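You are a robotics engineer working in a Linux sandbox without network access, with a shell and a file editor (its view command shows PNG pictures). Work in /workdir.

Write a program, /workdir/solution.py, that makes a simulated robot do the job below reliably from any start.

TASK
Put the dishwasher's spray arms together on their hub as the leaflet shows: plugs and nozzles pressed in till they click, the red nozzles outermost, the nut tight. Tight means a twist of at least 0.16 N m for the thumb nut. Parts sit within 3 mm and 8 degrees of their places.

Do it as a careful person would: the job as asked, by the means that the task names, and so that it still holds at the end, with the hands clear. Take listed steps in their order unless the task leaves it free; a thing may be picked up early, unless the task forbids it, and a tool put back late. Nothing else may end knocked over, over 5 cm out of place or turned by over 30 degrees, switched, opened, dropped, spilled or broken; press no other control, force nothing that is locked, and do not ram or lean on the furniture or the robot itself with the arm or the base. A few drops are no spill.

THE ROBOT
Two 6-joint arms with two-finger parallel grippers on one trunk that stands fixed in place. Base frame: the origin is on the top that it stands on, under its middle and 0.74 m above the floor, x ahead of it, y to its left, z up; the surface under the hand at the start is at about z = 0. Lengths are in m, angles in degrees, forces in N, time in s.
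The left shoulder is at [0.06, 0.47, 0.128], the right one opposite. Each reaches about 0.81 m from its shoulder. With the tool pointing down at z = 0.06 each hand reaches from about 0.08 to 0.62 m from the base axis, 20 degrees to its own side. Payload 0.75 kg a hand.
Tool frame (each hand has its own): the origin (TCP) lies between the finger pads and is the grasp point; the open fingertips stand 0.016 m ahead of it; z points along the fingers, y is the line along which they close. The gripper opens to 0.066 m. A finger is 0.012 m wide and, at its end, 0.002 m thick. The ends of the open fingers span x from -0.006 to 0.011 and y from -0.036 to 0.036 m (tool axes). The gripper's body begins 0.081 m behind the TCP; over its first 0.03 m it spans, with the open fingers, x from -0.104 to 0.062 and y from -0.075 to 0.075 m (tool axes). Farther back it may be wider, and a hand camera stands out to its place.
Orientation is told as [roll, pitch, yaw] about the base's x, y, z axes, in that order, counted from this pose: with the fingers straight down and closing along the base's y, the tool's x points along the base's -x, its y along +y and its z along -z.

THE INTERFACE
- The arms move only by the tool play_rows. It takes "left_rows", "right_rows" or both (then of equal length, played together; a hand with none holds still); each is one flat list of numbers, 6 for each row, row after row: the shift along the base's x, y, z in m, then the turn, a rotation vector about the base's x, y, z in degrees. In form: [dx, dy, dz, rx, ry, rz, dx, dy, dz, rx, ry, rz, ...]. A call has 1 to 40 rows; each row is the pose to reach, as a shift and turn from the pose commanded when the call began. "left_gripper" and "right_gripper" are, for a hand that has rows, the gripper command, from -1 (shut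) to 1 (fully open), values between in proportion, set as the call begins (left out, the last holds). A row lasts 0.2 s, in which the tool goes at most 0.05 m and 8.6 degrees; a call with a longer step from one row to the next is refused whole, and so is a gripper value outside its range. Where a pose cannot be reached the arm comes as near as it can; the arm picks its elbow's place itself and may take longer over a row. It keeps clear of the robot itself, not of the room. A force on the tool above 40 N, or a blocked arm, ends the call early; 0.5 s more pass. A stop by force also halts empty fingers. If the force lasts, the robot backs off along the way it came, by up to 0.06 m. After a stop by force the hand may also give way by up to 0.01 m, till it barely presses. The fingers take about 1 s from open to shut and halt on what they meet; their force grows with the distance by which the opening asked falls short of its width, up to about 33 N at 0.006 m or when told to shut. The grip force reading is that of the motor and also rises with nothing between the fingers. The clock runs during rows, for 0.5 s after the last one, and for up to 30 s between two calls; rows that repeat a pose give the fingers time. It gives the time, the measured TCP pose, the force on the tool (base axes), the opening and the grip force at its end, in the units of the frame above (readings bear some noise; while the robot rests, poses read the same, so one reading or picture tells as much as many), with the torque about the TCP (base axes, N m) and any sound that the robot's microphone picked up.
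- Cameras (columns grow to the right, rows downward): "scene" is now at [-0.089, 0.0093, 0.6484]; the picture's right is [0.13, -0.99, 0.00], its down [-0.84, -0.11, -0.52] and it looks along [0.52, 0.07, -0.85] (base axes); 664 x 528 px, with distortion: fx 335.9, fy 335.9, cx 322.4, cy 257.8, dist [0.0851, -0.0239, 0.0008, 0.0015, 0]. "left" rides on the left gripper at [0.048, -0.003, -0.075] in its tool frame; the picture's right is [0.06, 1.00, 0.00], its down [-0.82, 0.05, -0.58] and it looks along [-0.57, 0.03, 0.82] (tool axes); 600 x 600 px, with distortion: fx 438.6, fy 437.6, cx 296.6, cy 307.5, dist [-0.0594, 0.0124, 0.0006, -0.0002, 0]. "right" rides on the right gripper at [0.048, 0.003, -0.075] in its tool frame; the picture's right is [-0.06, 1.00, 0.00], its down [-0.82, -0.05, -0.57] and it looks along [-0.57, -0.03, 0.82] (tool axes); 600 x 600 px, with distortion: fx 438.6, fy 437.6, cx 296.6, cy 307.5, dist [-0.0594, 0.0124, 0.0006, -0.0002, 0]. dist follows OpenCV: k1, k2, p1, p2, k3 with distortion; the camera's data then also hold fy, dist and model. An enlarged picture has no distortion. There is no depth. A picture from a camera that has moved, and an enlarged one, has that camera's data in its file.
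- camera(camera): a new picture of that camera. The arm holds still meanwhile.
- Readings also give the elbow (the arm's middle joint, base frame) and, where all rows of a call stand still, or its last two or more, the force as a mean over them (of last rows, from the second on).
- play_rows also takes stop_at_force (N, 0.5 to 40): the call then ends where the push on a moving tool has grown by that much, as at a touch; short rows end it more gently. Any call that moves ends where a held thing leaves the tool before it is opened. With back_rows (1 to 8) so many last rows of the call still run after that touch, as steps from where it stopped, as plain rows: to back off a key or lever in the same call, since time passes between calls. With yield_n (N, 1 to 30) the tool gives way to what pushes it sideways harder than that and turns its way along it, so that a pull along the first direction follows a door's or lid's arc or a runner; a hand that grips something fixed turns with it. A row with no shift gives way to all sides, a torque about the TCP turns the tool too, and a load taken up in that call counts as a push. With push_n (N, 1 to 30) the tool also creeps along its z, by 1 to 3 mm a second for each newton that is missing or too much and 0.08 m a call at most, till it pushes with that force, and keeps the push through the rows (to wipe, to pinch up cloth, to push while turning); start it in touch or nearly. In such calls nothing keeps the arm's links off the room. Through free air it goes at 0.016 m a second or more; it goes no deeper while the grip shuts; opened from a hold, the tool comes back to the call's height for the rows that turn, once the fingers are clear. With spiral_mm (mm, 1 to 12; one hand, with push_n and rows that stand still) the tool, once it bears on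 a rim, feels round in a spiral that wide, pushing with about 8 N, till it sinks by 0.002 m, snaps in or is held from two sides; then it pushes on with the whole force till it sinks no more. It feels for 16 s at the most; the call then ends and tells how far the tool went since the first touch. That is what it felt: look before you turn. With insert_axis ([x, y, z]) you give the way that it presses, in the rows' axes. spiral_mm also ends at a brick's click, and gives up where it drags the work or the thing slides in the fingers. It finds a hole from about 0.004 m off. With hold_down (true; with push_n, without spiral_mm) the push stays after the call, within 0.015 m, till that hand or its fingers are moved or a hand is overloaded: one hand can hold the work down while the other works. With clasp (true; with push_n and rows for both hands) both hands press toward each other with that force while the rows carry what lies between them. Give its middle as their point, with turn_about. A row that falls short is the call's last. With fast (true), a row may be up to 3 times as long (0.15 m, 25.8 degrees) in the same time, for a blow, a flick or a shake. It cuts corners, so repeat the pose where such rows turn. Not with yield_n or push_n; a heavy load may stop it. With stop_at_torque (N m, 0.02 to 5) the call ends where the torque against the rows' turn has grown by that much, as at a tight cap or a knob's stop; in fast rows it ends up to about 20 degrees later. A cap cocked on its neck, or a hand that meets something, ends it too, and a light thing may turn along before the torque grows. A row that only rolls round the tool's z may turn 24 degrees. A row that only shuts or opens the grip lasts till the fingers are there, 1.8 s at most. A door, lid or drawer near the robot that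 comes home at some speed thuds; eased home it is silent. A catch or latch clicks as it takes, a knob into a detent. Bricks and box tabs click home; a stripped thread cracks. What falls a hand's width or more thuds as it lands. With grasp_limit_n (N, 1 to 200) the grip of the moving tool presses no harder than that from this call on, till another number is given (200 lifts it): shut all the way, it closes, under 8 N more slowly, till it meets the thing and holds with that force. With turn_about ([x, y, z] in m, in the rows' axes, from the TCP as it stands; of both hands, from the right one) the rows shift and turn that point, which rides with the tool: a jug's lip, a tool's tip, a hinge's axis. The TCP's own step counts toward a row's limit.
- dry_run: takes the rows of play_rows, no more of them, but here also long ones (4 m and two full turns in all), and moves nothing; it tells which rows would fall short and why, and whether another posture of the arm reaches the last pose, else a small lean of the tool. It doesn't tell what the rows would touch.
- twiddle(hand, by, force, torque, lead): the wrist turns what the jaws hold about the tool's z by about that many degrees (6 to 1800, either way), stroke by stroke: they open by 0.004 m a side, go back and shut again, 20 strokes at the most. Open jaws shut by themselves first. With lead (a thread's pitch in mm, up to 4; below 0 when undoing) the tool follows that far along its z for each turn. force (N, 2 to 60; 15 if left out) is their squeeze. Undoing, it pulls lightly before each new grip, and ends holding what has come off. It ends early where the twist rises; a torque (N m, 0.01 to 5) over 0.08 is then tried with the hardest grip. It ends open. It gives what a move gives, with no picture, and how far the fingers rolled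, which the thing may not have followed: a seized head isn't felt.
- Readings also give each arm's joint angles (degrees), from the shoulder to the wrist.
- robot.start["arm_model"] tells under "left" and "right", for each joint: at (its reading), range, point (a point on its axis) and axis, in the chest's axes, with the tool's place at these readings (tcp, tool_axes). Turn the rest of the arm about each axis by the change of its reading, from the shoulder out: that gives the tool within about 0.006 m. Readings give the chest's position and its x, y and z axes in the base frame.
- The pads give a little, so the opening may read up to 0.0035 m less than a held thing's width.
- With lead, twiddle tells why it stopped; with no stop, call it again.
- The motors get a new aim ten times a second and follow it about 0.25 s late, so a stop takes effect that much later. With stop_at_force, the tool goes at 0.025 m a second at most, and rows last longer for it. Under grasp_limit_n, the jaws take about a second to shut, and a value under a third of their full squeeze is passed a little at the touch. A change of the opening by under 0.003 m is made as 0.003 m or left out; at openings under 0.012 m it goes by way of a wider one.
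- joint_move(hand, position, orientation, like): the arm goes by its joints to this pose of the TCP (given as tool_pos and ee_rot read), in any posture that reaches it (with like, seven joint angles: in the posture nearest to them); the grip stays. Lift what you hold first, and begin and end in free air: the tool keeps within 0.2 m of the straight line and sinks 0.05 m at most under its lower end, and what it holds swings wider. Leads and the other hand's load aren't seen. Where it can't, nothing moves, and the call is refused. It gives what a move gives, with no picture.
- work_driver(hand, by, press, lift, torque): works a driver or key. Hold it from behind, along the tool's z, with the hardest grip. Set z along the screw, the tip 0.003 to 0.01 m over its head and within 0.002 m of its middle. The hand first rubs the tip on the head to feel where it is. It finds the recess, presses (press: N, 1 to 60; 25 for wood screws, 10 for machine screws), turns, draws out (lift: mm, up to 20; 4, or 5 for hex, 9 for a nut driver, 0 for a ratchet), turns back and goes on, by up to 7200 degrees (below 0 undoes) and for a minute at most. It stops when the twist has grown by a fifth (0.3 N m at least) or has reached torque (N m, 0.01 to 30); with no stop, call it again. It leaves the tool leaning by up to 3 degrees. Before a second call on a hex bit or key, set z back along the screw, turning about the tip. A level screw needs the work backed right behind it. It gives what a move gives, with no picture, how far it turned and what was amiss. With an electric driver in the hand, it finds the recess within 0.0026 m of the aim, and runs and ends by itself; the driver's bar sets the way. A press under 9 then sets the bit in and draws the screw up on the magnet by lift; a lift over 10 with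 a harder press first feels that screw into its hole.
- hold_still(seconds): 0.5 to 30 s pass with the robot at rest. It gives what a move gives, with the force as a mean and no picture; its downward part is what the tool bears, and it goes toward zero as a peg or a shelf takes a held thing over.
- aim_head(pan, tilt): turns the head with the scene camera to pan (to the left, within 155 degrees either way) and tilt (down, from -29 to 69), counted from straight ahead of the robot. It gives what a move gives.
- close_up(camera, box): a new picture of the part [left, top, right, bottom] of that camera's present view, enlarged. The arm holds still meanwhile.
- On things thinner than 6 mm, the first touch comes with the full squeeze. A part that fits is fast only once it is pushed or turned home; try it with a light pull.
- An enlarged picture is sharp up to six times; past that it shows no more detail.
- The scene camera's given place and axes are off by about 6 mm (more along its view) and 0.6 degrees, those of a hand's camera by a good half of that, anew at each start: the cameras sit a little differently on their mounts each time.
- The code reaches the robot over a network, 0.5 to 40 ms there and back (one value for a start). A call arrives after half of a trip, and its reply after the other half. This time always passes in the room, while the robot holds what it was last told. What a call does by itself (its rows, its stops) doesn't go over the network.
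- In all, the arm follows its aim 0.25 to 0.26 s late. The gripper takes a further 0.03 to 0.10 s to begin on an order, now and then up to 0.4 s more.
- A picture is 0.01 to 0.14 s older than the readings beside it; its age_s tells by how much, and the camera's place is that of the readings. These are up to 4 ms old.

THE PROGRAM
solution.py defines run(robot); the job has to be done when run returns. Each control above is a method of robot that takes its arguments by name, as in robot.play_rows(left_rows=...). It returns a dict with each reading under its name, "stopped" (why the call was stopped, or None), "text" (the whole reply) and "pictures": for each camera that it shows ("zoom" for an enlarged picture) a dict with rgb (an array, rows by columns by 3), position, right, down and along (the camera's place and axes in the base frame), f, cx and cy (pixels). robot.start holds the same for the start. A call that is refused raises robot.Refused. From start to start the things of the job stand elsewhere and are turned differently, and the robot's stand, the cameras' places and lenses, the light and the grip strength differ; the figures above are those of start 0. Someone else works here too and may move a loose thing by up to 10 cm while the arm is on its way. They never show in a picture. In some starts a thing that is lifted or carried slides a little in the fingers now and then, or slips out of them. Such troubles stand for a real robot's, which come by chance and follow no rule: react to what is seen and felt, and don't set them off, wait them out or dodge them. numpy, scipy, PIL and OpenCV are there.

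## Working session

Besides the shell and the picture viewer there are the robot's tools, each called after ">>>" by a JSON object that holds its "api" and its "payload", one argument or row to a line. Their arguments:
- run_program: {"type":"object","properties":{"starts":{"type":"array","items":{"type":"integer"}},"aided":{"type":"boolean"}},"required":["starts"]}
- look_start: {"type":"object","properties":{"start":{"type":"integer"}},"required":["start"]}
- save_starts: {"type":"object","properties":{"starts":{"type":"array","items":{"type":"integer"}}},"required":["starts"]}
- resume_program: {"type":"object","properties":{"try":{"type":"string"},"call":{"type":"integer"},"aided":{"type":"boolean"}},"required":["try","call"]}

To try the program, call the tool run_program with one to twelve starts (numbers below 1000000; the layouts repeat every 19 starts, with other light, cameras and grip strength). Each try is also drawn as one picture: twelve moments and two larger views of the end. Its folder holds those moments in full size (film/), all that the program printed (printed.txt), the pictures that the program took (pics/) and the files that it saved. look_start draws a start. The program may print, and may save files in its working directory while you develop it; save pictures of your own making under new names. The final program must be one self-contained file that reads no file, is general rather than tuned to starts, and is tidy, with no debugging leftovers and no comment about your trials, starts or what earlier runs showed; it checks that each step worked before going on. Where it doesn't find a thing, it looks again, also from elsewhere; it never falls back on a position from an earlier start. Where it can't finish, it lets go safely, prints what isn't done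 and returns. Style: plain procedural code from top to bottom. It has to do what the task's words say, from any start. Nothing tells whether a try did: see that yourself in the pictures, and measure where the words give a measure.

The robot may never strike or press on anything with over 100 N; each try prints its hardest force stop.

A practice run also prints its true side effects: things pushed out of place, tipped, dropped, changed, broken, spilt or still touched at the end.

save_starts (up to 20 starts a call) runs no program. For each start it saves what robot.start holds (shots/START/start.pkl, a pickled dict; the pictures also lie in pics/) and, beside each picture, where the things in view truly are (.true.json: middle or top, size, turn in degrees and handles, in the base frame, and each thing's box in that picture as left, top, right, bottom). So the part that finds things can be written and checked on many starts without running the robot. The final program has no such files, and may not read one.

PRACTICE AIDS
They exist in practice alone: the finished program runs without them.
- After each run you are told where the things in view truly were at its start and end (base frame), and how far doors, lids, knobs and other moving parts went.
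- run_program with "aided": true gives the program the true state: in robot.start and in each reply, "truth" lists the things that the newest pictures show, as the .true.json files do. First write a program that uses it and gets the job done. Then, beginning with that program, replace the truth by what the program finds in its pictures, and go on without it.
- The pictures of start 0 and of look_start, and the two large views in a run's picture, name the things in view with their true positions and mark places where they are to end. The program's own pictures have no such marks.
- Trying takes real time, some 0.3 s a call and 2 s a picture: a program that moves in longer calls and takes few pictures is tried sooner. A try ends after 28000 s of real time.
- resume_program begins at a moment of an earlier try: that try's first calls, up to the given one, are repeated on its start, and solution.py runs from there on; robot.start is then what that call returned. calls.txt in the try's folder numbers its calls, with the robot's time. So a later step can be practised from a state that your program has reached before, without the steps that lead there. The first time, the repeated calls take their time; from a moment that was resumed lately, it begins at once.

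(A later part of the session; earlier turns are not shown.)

View /tmp/a.png

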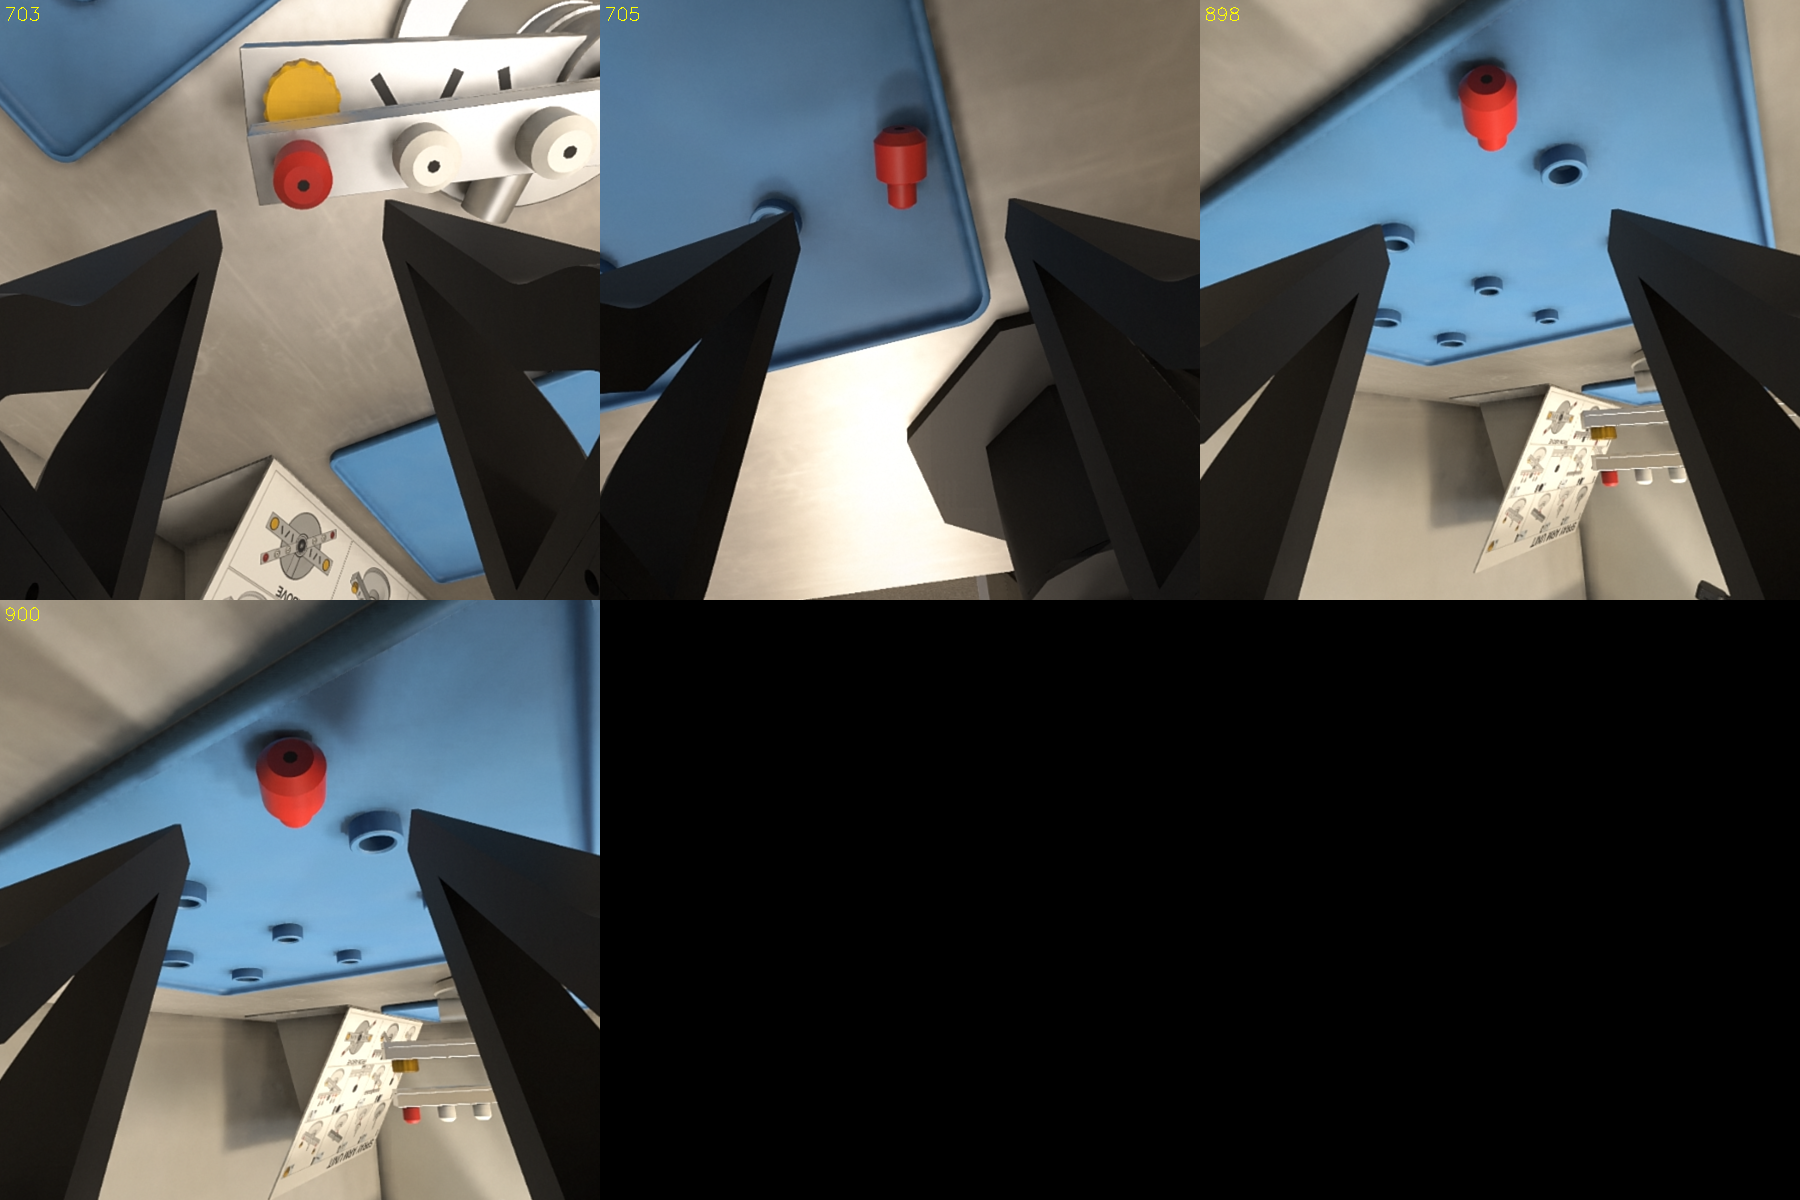

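```bash
cd /workdir/src; wc -l *.py; cat dev.sh; cat a_base.py b_shapes.py
```

```text
    64 a_base.py
   107 b_shapes.py
   204 c_see.py
    10 crop.py
   273 d_arm.py
   268 e_look.py
     9 ed.py
   153 f_plan.py
   266 g_hands.py
   266 h_job.py
    14 hubfit.py
    62 lib.py
     7 mkcp.py
    14 nutcrop.py
    10 t1.py
    75 t10.py
    80 t10b.py
    17 t11.py
    19 t12.py
    23 t13.py
    32 t14.py
    26 t15.py
    11 t16.py
    11 t17.py
    11 t18.py
    27 t19.py
    23 t2.py
    19 t20.py
    11 t21.py
    14 t3.py
    12 t4.py
    19 t5.py
    20 t6.py
    16 t7.py
    17 t8.py
    13 t9.py
    16 v.py
    32 x_collect.py
    33 x_collect2.py
    50 x_dev.py
    16 x_e1.py
    21 x_e2.py
    16 x_e3.py
    10 x_main.py
  2417 total
./mk.sh a_base.py b_shapes.py c_see.py d_arm.py e_look.py f_plan.py g_hands.py h_job.py x_dev.py x_main.py
"""Put the dishwasher's spray arms together on their hub.

Lengths are in mm, angles in degrees and poses are 4 x 4 matrices in the base frame.
"""
from contextlib import suppress

import cv2
import numpy as np
from numpy.linalg import inv, norm
from scipy.optimize import least_squares
from scipy.spatial import KDTree
from scipy.spatial.transform import Rotation


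class Trouble(Exception):
    """A step did not come out as it should."""


job = {}
arms = {}
things = []


# ---------------------------------------------------------------- geometry

def turn(x=0.0, y=0.0, z=0.0):
    return cv2.Rodrigues(np.radians([x, y, z]))[0]


def pose(place=(0, 0, 0), axes=np.eye(3)):
    T = np.eye(4)
    T[:3, :3], T[:3, 3] = axes, place
    return T


def nudge(change):
    return pose(change[:3], turn(*change[3:]))


def change_of(T):
    """The shift and rotation vector of a pose that is well short of a half turn."""
    axis = (T[[2, 0, 1], [1, 2, 0]] - T[[1, 2, 0], [2, 0, 1]]) / 2
    angle = np.arctan2(norm(axis), (T[0, 0] + T[1, 1] + T[2, 2] - 1) / 2)
    return np.concatenate([T[:3, 3], axis * np.degrees(angle) / max(norm(axis), 1e-12)])


def apply(T, points):
    return np.asarray(points, float) @ T[:3, :3].T + T[:3, 3]


def raised(T, height):
    return pose((0, 0, height)) @ T


def heading(vector):
    return np.degrees(np.arctan2(vector[1], vector[0]))


def wrap(angle, period=360):
    return (angle + period / 2) % period - period / 2


def tilt_of(T):
    return np.degrees(np.arccos(np.clip(T[2, 2], -1, 1)))


# ---------------------------------------------------------------- what the parts look like

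def make_shape(profile, rims=(), circles=(), faces=(), boxes=(), **facts):
    """A part that stands on its origin: a turned profile of (radius, height), more circles on
    its axis (rims) or elsewhere, flat outlines (faces) and solid boxes."""
    points, tangents = [], []
    for x, z, radius in [*[(0, z, radius) for radius, z in [*profile, *rims]], *circles]:
        ring = circle(1, count=int(np.clip(3 * radius, 12, 90)))
        points.append([x, 0, z] + radius * ring)
        tangents.append(np.cross([0, 0, 1], ring))
    for corners in faces:
        for a, b in zip(corners, np.roll(corners, 1, axis=0)):
            along, tangent = along_line(a, b)
            points.append(along)
            tangents.append(tangent)
    cones = [(*a, *b) for a, b in zip(profile, profile[1:]) if b[1] > a[1]]
    radius, height = np.max(profile, axis=0)
    solids = [np.vstack([circle(r0, z0), circle(r1, z1)]) for r0, z0, r1, z1 in cones]
    solids += [np.array(np.meshgrid(*zip(low, high))).reshape(3, -1).T for low, high in boxes]
    return dict(points=np.vstack(points), tangents=np.vstack(tangents), cones=cones, boxes=boxes, solids=solids,
                radius=radius, height=height, step=np.clip(radius / 12, 1.5, 3)) | facts


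def circle(radius, z=0, count=16):
    angles = np.linspace(0, 2 * np.pi, count, endpoint=False)
    return np.c_[radius * np.cos(angles), radius * np.sin(angles), np.full(count, z)]


def along_line(a, b):
    length = norm(b - a)
    count = int(np.clip(length / 1.5, 1, 60))
    parts = (np.arange(count)[:, None] + 0.5) / count
    return a + parts * (b - a), np.tile((b - a) / length, (count, 1))


def rectangle(length, width, x, z, angle=0):
    corners = np.array([[1, 1, 0], [-1, 1, 0], [-1, -1, 0], [1, -1, 0]]) * [length / 2, width / 2, 0]
    return apply(pose((x, 0, z), turn(z=angle)), corners)


def spray_arm(length, width, top, boss, holes, hole_radius, slots=(), **facts):
    return make_shape(
        [(boss[0], 0.4), boss], [(8.7, boss[1])],
        circles=[(side * x, top, hole_radius) for x in holes for side in (1, -1)],
        faces=[rectangle(length, width, 0, top)]
        + [rectangle(4, 18, side * x, top + 0.5, angle) for x, angle in slots for side in (1, -1)],
        boxes=[((-length / 2, -width / 2, 5), (length / 2, width / 2, top))],
        boss=make_shape([(boss[0], 0), boss], [(8.7, boss[1])], colour="steel", grip=boss[1]),
        colour="steel", zone="left", **facts)


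def push_fit(stem, head, rims=(), **facts):
    """A plug or nozzle, and its head alone, which is all that shows while it stands in a hole."""
    return make_shape(stem + head, rims, head=make_shape(head, rims, **facts), entry=head[0][1], zone="right", **facts)


def finger_corners(width, side):
    corners = np.array([[-25.25, 6.5, -50], [-1.7, 0.07, 16.33], [8.36, 0.07, 16.06],
                        [8.36, 1.6, 16.06], [21.3, 31.4, -50]])
    return (corners + [0, width / 2, 0]) * [1, side, 1]


def finger_shape(width):
    edges = [along_line(c[k], c[k + 1]) for c in (finger_corners(width, 1), finger_corners(width, -1))
             for k in (0, 1, 3)]
    return dict(points=np.vstack([e[0] for e in edges]), tangents=np.vstack([e[1] for e in edges]),
                cones=[], boxes=[], radius=30, grip=0)


NOZZLE = [(3.7, 0), (5.1, 1.5), (5.1, 10.1)], [(8.47, 10.1), (8.47, 21.65), (5.53, 24.9)], [(1.45, 24.9)]
HUB_FOOT = [(75, 3), (75, 11.7), (73, 13.6), (49.9, 13.6), (25.65, 29.2), (25.65, 49)]
SPINDLE = [(6.96, 49), (6.96, 128.6), (5.05, 130.8), (3.8, 130.8), (3.8, 143), (3, 144.8)]
SPINDLE_TOP, SPINDLE_STEP = 145, 130

# grip is the height of the middle of a grip on the part, tips that of the fingertips in it, entry how far
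# above its seat it first meets what it goes on, and ripple how far its rim waves in and out.
SHAPES = {
    "hub": make_shape(HUB_FOOT + SPINDLE, colour="steel", zone="middle", grip=0,
                      foot=make_shape(HUB_FOOT, colour="steel", zone="middle", grip=0)),
    "wide arm": spray_arm(280, 35.9, 21.8, (24.95, 27.7), [118], 9.15, [(42, 20), (64, -20), (86, 35)],
                          height=28, grip=15, tips=6),
    "narrow arm": spray_arm(270, 21.95, 18.8, (19.87, 21.66), [48, 84, 120], 5.28, height=22, grip=12, tips=4),
    "ring": make_shape([(23.9, 0.45), (23.9, 8.45)], [(7.25, 8.2)], colour="white", zone="left",
                       height=9, grip=5, tips=1.5, reversible=True),
    "spacer": make_shape([(15.86, 0.45), (15.86, 19.55)], [(8.68, 19.6)], colour="black", zone="left",
                         height=20, grip=10, tips=3, reversible=True),
    "nut": make_shape([(11, 0), (11, 7.4), (16.4, 7.4), (16.4, 18.05)], [(4.4, 18.05)], colour="black", zone="right",
                      height=19, grip=12, tips=6.5, entry=14, ripple=0.47),
    "plug": push_fit([(7.6, 0), (9, 1.5), (9, 10.9)], [(13.72, 10.9), (13.72, 22.26), (12.65, 23.9)],
                     colour="yellow", grip=17, tips=13),
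    "red nozzle": push_fit(*NOZZLE, colour="red", grip=16.5, tips=12.5),
    "white nozzle": push_fit(*NOZZLE, colour="white", grip=16.5, tips=12.5),
}

# The leaflet's order: each part, what it goes on, and its place along and above that.
LEAFLET = [
    ("ring", "hub", 0, 49),
    ("wide arm", "hub", 0, 58),
    *[("plug", "wide arm", x, 11.5) for x in (118, -118)],
    ("spacer", "hub", 0, 86),
    ("narrow arm", "hub", 0, 106),
    ("nut", "narrow arm", 0, 25),
    *[("white nozzle", "narrow arm", x, 9.8) for x in (48, -48, 84, -84)],
    *[("red nozzle", "narrow arm", x, 9.8) for x in (120, -120)],
]
```

```bash
cd /workdir/src; cat c_see.py
```

```text
# ---------------------------------------------------------------- finding shapes in pictures

def make_view(picture, T):
    """An undistorted picture with its camera's pose, a mask of its usable part and what stands in the way."""
    rgb = np.ascontiguousarray(picture["rgb"])
    f = np.array([picture["f"], picture.get("fy", picture["f"])])
    centre = np.array([picture["cx"], picture["cy"]])
    if picture.get("dist") is not None:
        lens = np.array([[f[0], 0, centre[0]], [0, f[1], centre[1]], [0, 0, 1]])
        maps = cv2.initUndistortRectifyMap(lens, np.array(picture["dist"]), None, lens, rgb.shape[1::-1], cv2.CV_32FC1)
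        rgb = cv2.remap(rgb, *maps, cv2.INTER_CUBIC, borderMode=cv2.BORDER_REPLICATE)
    free = np.zeros(rgb.shape[:2], np.uint8)
    free[4:-4, 4:-4] = 1
    return dict(rgb=rgb, f=f, centre=centre, T=T, free=free, others=[], maps={},
                soft=cv2.GaussianBlur(16 * np.sqrt(rgb.astype(np.float32) + 8), (0, 0), 0.8))


def covered(view, solids):
    """The view without what these convex clouds of points hide."""
    free = view["free"].copy()
    for points in solids:
        hull = cv2.convexHull(np.clip(project(view, points), -5000, 5000).astype(np.int32))
        cv2.fillConvexPoly(free, hull, 0)
        cv2.polylines(free, [hull], True, 0, int(view["f"][0] / 80))
    return dict(view, free=free)


def project(view, points):
    local = (points - view["T"][:3, 3]) @ view["T"][:3, :3]
    return local[..., :2] / np.maximum(local[..., 2:], 1) * view["f"] + view["centre"]


def sample(image, pixels):
    """An image's values at these pixels; those outside take the nearest border's."""
    at = np.clip(pixels + 0.5, 0, np.array(image.shape[1::-1]) - 1).astype(int)
    return image[at[..., 1], at[..., 0]]


def hidden_by(shape, points, eye, margin=-0.15):
    """Which of its own points a shape hides from the eye."""
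    ray = eye - points
    ray[np.abs(ray) < 1e-6] = 1e-6
    hidden = np.zeros(len(points), bool)
    for r0, z0, r1, z1 in shape["cones"]:
        ends = (np.array([[z0 - margin], [z1 + margin]]) - points[:, 2]) / ray[:, 2]
        first, last = np.maximum(ends.min(0), 0), np.minimum(ends.max(0), 1)
        slope = (r1 - r0) / (z1 - z0)
        radius = r0 + margin * np.hypot(1, slope) + slope * (points[:, 2] - z0)
        a = (ray[:, :2] ** 2).sum(1) - (slope * ray[:, 2]) ** 2
        b = (points[:, :2] * ray[:, :2]).sum(1) - radius * slope * ray[:, 2]
        c = (points[:, :2] ** 2).sum(1) - radius ** 2
        t = np.array([first, last, np.clip(-b / np.maximum(a, 1e-9), first, last)])
        hidden |= (first < last) & ((a * t * t + 2 * b * t + c).min(0) < 0)
    for low, high in shape["boxes"]:
        ends = (np.array([[low], [high]]) + [[[-margin]], [[margin]]] - points) / ray
        hidden |= np.maximum(ends.min(0).max(1), 0) < np.minimum(ends.max(0).min(1), 1)
    return hidden


def outline(view, shape, T):
    """The shape's visible edge points, with their pixels and the edges' normals in the picture."""
    eye = apply(inv(T), view["T"][:3, 3])
    edges = [(shape["points"], shape["tangents"])]
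    for r0, z0, r1, z1 in shape["cones"]:
        cosine = (r0 + (r1 - r0) / (z1 - z0) * (eye[2] - z0)) / max(norm(eye[:2]), 1e-6)
        for side in (1, -1) if abs(cosine) < 0.98 else ():
            out = turn(z=heading(eye) + side * np.degrees(np.arccos(cosine)))[:, 0]
            edges.append(along_line(r0 * out + [0, 0, z0], r1 * out + [0, 0, z1]))
    points, tangents = map(np.vstack, zip(*edges))
    seen = ~hidden_by(shape, points, eye)
    for other, place in view["others"]:
        seen &= ~hidden_by(other, apply(inv(place) @ T, points), apply(inv(place) @ T, eye))
    points, tangents = points[seen], tangents[seen]
    pixels = project(view, apply(T, points))
    along = project(view, apply(T, points + 0.1 * tangents)) - pixels
    normals = along[:, ::-1] * [1, -1] / np.maximum(norm(along, axis=1, keepdims=True), 1e-9)
    return points, pixels, normals


def edges_across(view, pixels, normals, reach):
    """Offsets and strengths of the picture's edges on a line across each outline point."""
    steps = np.arange(-reach - 2, reach + 3, dtype=np.float32)
    lines = pixels[:, None] + steps[:, None] * normals[:, None]
    sideways = (normals[:, ::-1] * [1, -1])[:, None]
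    profile = sum(cv2.remap(view["soft"], (lines + k * sideways).astype(np.float32), None, cv2.INTER_LINEAR,
                            borderMode=cv2.BORDER_REPLICATE) for k in (-1.5, 0, 1.5)) / 3
    slope = norm(profile[:, 2:] - profile[:, :-2], axis=2) / 2
    before, here, after = slope[:, :-2], slope[:, 1:-1], slope[:, 2:]
    offsets = steps[2:-2] + np.clip((before - after) / np.minimum(2 * (before - 2 * here + after), -1e-6), -0.5, 0.5)
    peaks = (here >= before) & (here > after) & (here > 2)
    return offsets, np.where(peaks, np.minimum(here / 25, 1) ** 0.7, 0)


def fit(view, shape, guess, spread, reaches=(8, 5, 3, 2)):
    """Pull a guessed pose onto the picture's edges. spread tells how far off it may be, along and
    about its own axes. Gives the pose, the share of its edges that were found, and their weight."""
    pivot = pose((0, 0, shape["grip"]))
    T, trust = guess, 1 / np.square(spread)
    ripple = min(shape.get("ripple", 0) * view["f"][0] / norm((guess - view["T"])[:3, 3]), 4)
    for reach in np.add(reaches, round(ripple)):
        points, pixels, normals = outline(view, shape, T)
        free = sample(view["free"], pixels) > 0
        if free.sum() < 12:
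            return dict(T=guess, share=0.0, count=0)
        points, pixels, normals = points[free], pixels[free], normals[free]
        offsets, strengths = edges_across(view, pixels, normals, reach)
        local = inv(view["T"]) @ T
        depth = apply(local, points)[:, 2:]
        pull = np.c_[normals * view["f"], -(normals * (pixels - view["centre"])).sum(1)] / depth @ local[:3, :3]
        J = np.c_[pull, np.radians(np.cross(points - pivot[:3, 3], pull))]
        back = change_of(inv(T @ pivot) @ guess @ pivot)
        step, rows = np.zeros(6), np.arange(len(J))
        for width in np.maximum(reach / 2 * 0.85 ** np.arange(6), 0.7 + ripple):
            votes = strengths * np.exp(-0.5 * ((offsets - (J @ step)[:, None]) / width) ** 2)
            best = votes.argmax(1)
            weighted = J.T * votes[rows, best] / width ** 2
            step = np.linalg.solve(weighted @ J + np.diag(trust), weighted @ offsets[rows, best] + trust * back)
        T = T @ pivot @ nudge(step) @ inv(pivot)
    found = (strengths[rows, best] > 0) & (np.abs(offsets[rows, best] - J @ step) < 1.2 + ripple)
    return dict(T=T, share=found.mean(), count=found.sum(), weight=weighted @ J)


def edge_maps(view, shrink):
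    """For eight directions, how much each pixel looks like an edge that faces that way."""
    if shrink not in view["maps"]:
        small = cv2.resize(view["soft"], None, fx=1 / shrink, fy=1 / shrink, interpolation=cv2.INTER_AREA)
        gx, gy = (cv2.Sobel(small, cv2.CV_32F, k, 1 - k) / 8 for k in (1, 0))
        xx, xy, yy = (cv2.transform(g, np.ones((1, 3))) for g in (gx * gx, gx * gy, gy * gy))
        strength = (xx + yy) / (xx + yy + 25)
        size = np.hypot(xx - yy, 2 * xy) + 1e-6
        maps = []
        for angle in np.arange(8, dtype=np.float32) * np.pi / 4:
            facing = 0.5 + ((xx - yy) * np.cos(angle) + 2 * xy * np.sin(angle)) / (2 * size)
            maps.append(cv2.GaussianBlur(strength * (facing * facing * facing - 0.3), (0, 0), 0.8))
        view["maps"][shrink] = np.array(maps)
    return view["maps"][shrink]


def colour_mask(view, colour):
    if colour not in view["maps"]:
        r, g, b = cv2.split(cv2.blur(view["rgb"], (3, 3)).astype(np.float32) + 4)
        blue = (b > 1.3 * r) & (g > 1.1 * r)
        bright = np.maximum(r, b)
        yellow = (g > 1.5 * b) & (g > 0.55 * r)
        red = (r > 1.7 * g) & (r > 1.7 * b) & ~yellow
        plain = ~(yellow | red | (b > 1.45 * r))
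        view["maps"].update(blue=blue, tray=blue & (g > 0.55 * np.percentile(g[blue], 75) if blue.any() else blue), yellow=yellow, red=red, black=(bright < 95) & ~red & (b - r < 38),
                            white=plain & (bright > 110), steel=plain)
    return view["maps"][colour]


def colour_share(view, shape, T, shifts):
    """How much of the shape's body has its colour or is out of sight, for each of these shifts of its pose."""
    body = circle(0.65 * shape["radius"], shape["grip"], 8)
    allowed = colour_mask(view, shape["colour"]) | (view["free"] == 0)
    return sample(allowed, project(view, apply(T, body) + shifts[:, None])).mean(1)


def edge_scores(view, shape, T, shifts):
    """How well the shape's edges meet the picture's, for each of these shifts of its pose."""
    middle = pose(shifts.mean(0)) @ T
    points, _, normals = outline(view, shape, middle)
    if len(points) < 12:
        return np.zeros(len(shifts))
    every = slice(None, None, len(points) // 150 + 1)
    shrink = max(1, round(shape["step"] * view["f"][0] / norm((middle - view["T"])[:3, 3]) / 1.5))
    maps = edge_maps(view, shrink)
    pixels = project(view, apply(T, points[every]) + shifts[:, None])
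    at = np.clip((pixels + 0.5) / shrink, 0, np.array(maps.shape[:0:-1]) - 1).astype(int)
    facing = np.round(heading(normals[every].T) / 22.5).astype(int) % 8
    free = sample(view["free"], pixels)
    return (maps[facing, at[..., 1], at[..., 0]] * free).mean(1) / np.maximum(free.mean(1), 0.6)


def grid(low, high, step):
    x, y = np.meshgrid(*[np.arange(a, b + step, step) for a, b in zip(low, high)])
    return np.c_[x.ravel(), y.ravel(), np.zeros(x.size)]


def search(view, shape, rests, places, count=1):
    """The likeliest poses, well apart, of a shape that lies in one of these ways at one of these places."""
    hits = []
    for number, T in enumerate(rests):
        if number == 0 or abs(T[2, 2] - rests[number - 1][2, 2]) > 0.1:
            shifts = places[colour_share(view, shape, T, places) > 0.45]
            corners = apply(T, shape["points"][::len(shape["points"]) // 20])
            shifts = shifts[sample(view["free"], project(view, corners + shifts[:, None])).mean(1) > 0.15]
            tiles = (shifts - places.min(0)) // (0.25 * view["T"][2, 3]) @ [1, 1000, 0]
        for key in np.unique(tiles):
            some = shifts[tiles == key]
            scores = edge_scores(view, shape, T, some)
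            hits += [(scores[k], pose(some[k]) @ T) for k in peaks(scores, some, shape, count)]
    middles = np.array([apply(T, [0, 0, shape["grip"]]) for _, T in hits])
    return [hits[k] for k in peaks(np.array([score for score, _ in hits]), middles, shape, count)]


def peaks(scores, places, shape, count):
    scores, best = scores.copy(), []
    while len(best) < count and len(scores) and scores.max() > 0.02:
        best.append(scores.argmax())
        scores[norm(places - places[best[-1]], axis=1) < 1.8 * shape["radius"]] = 0
    return best
```

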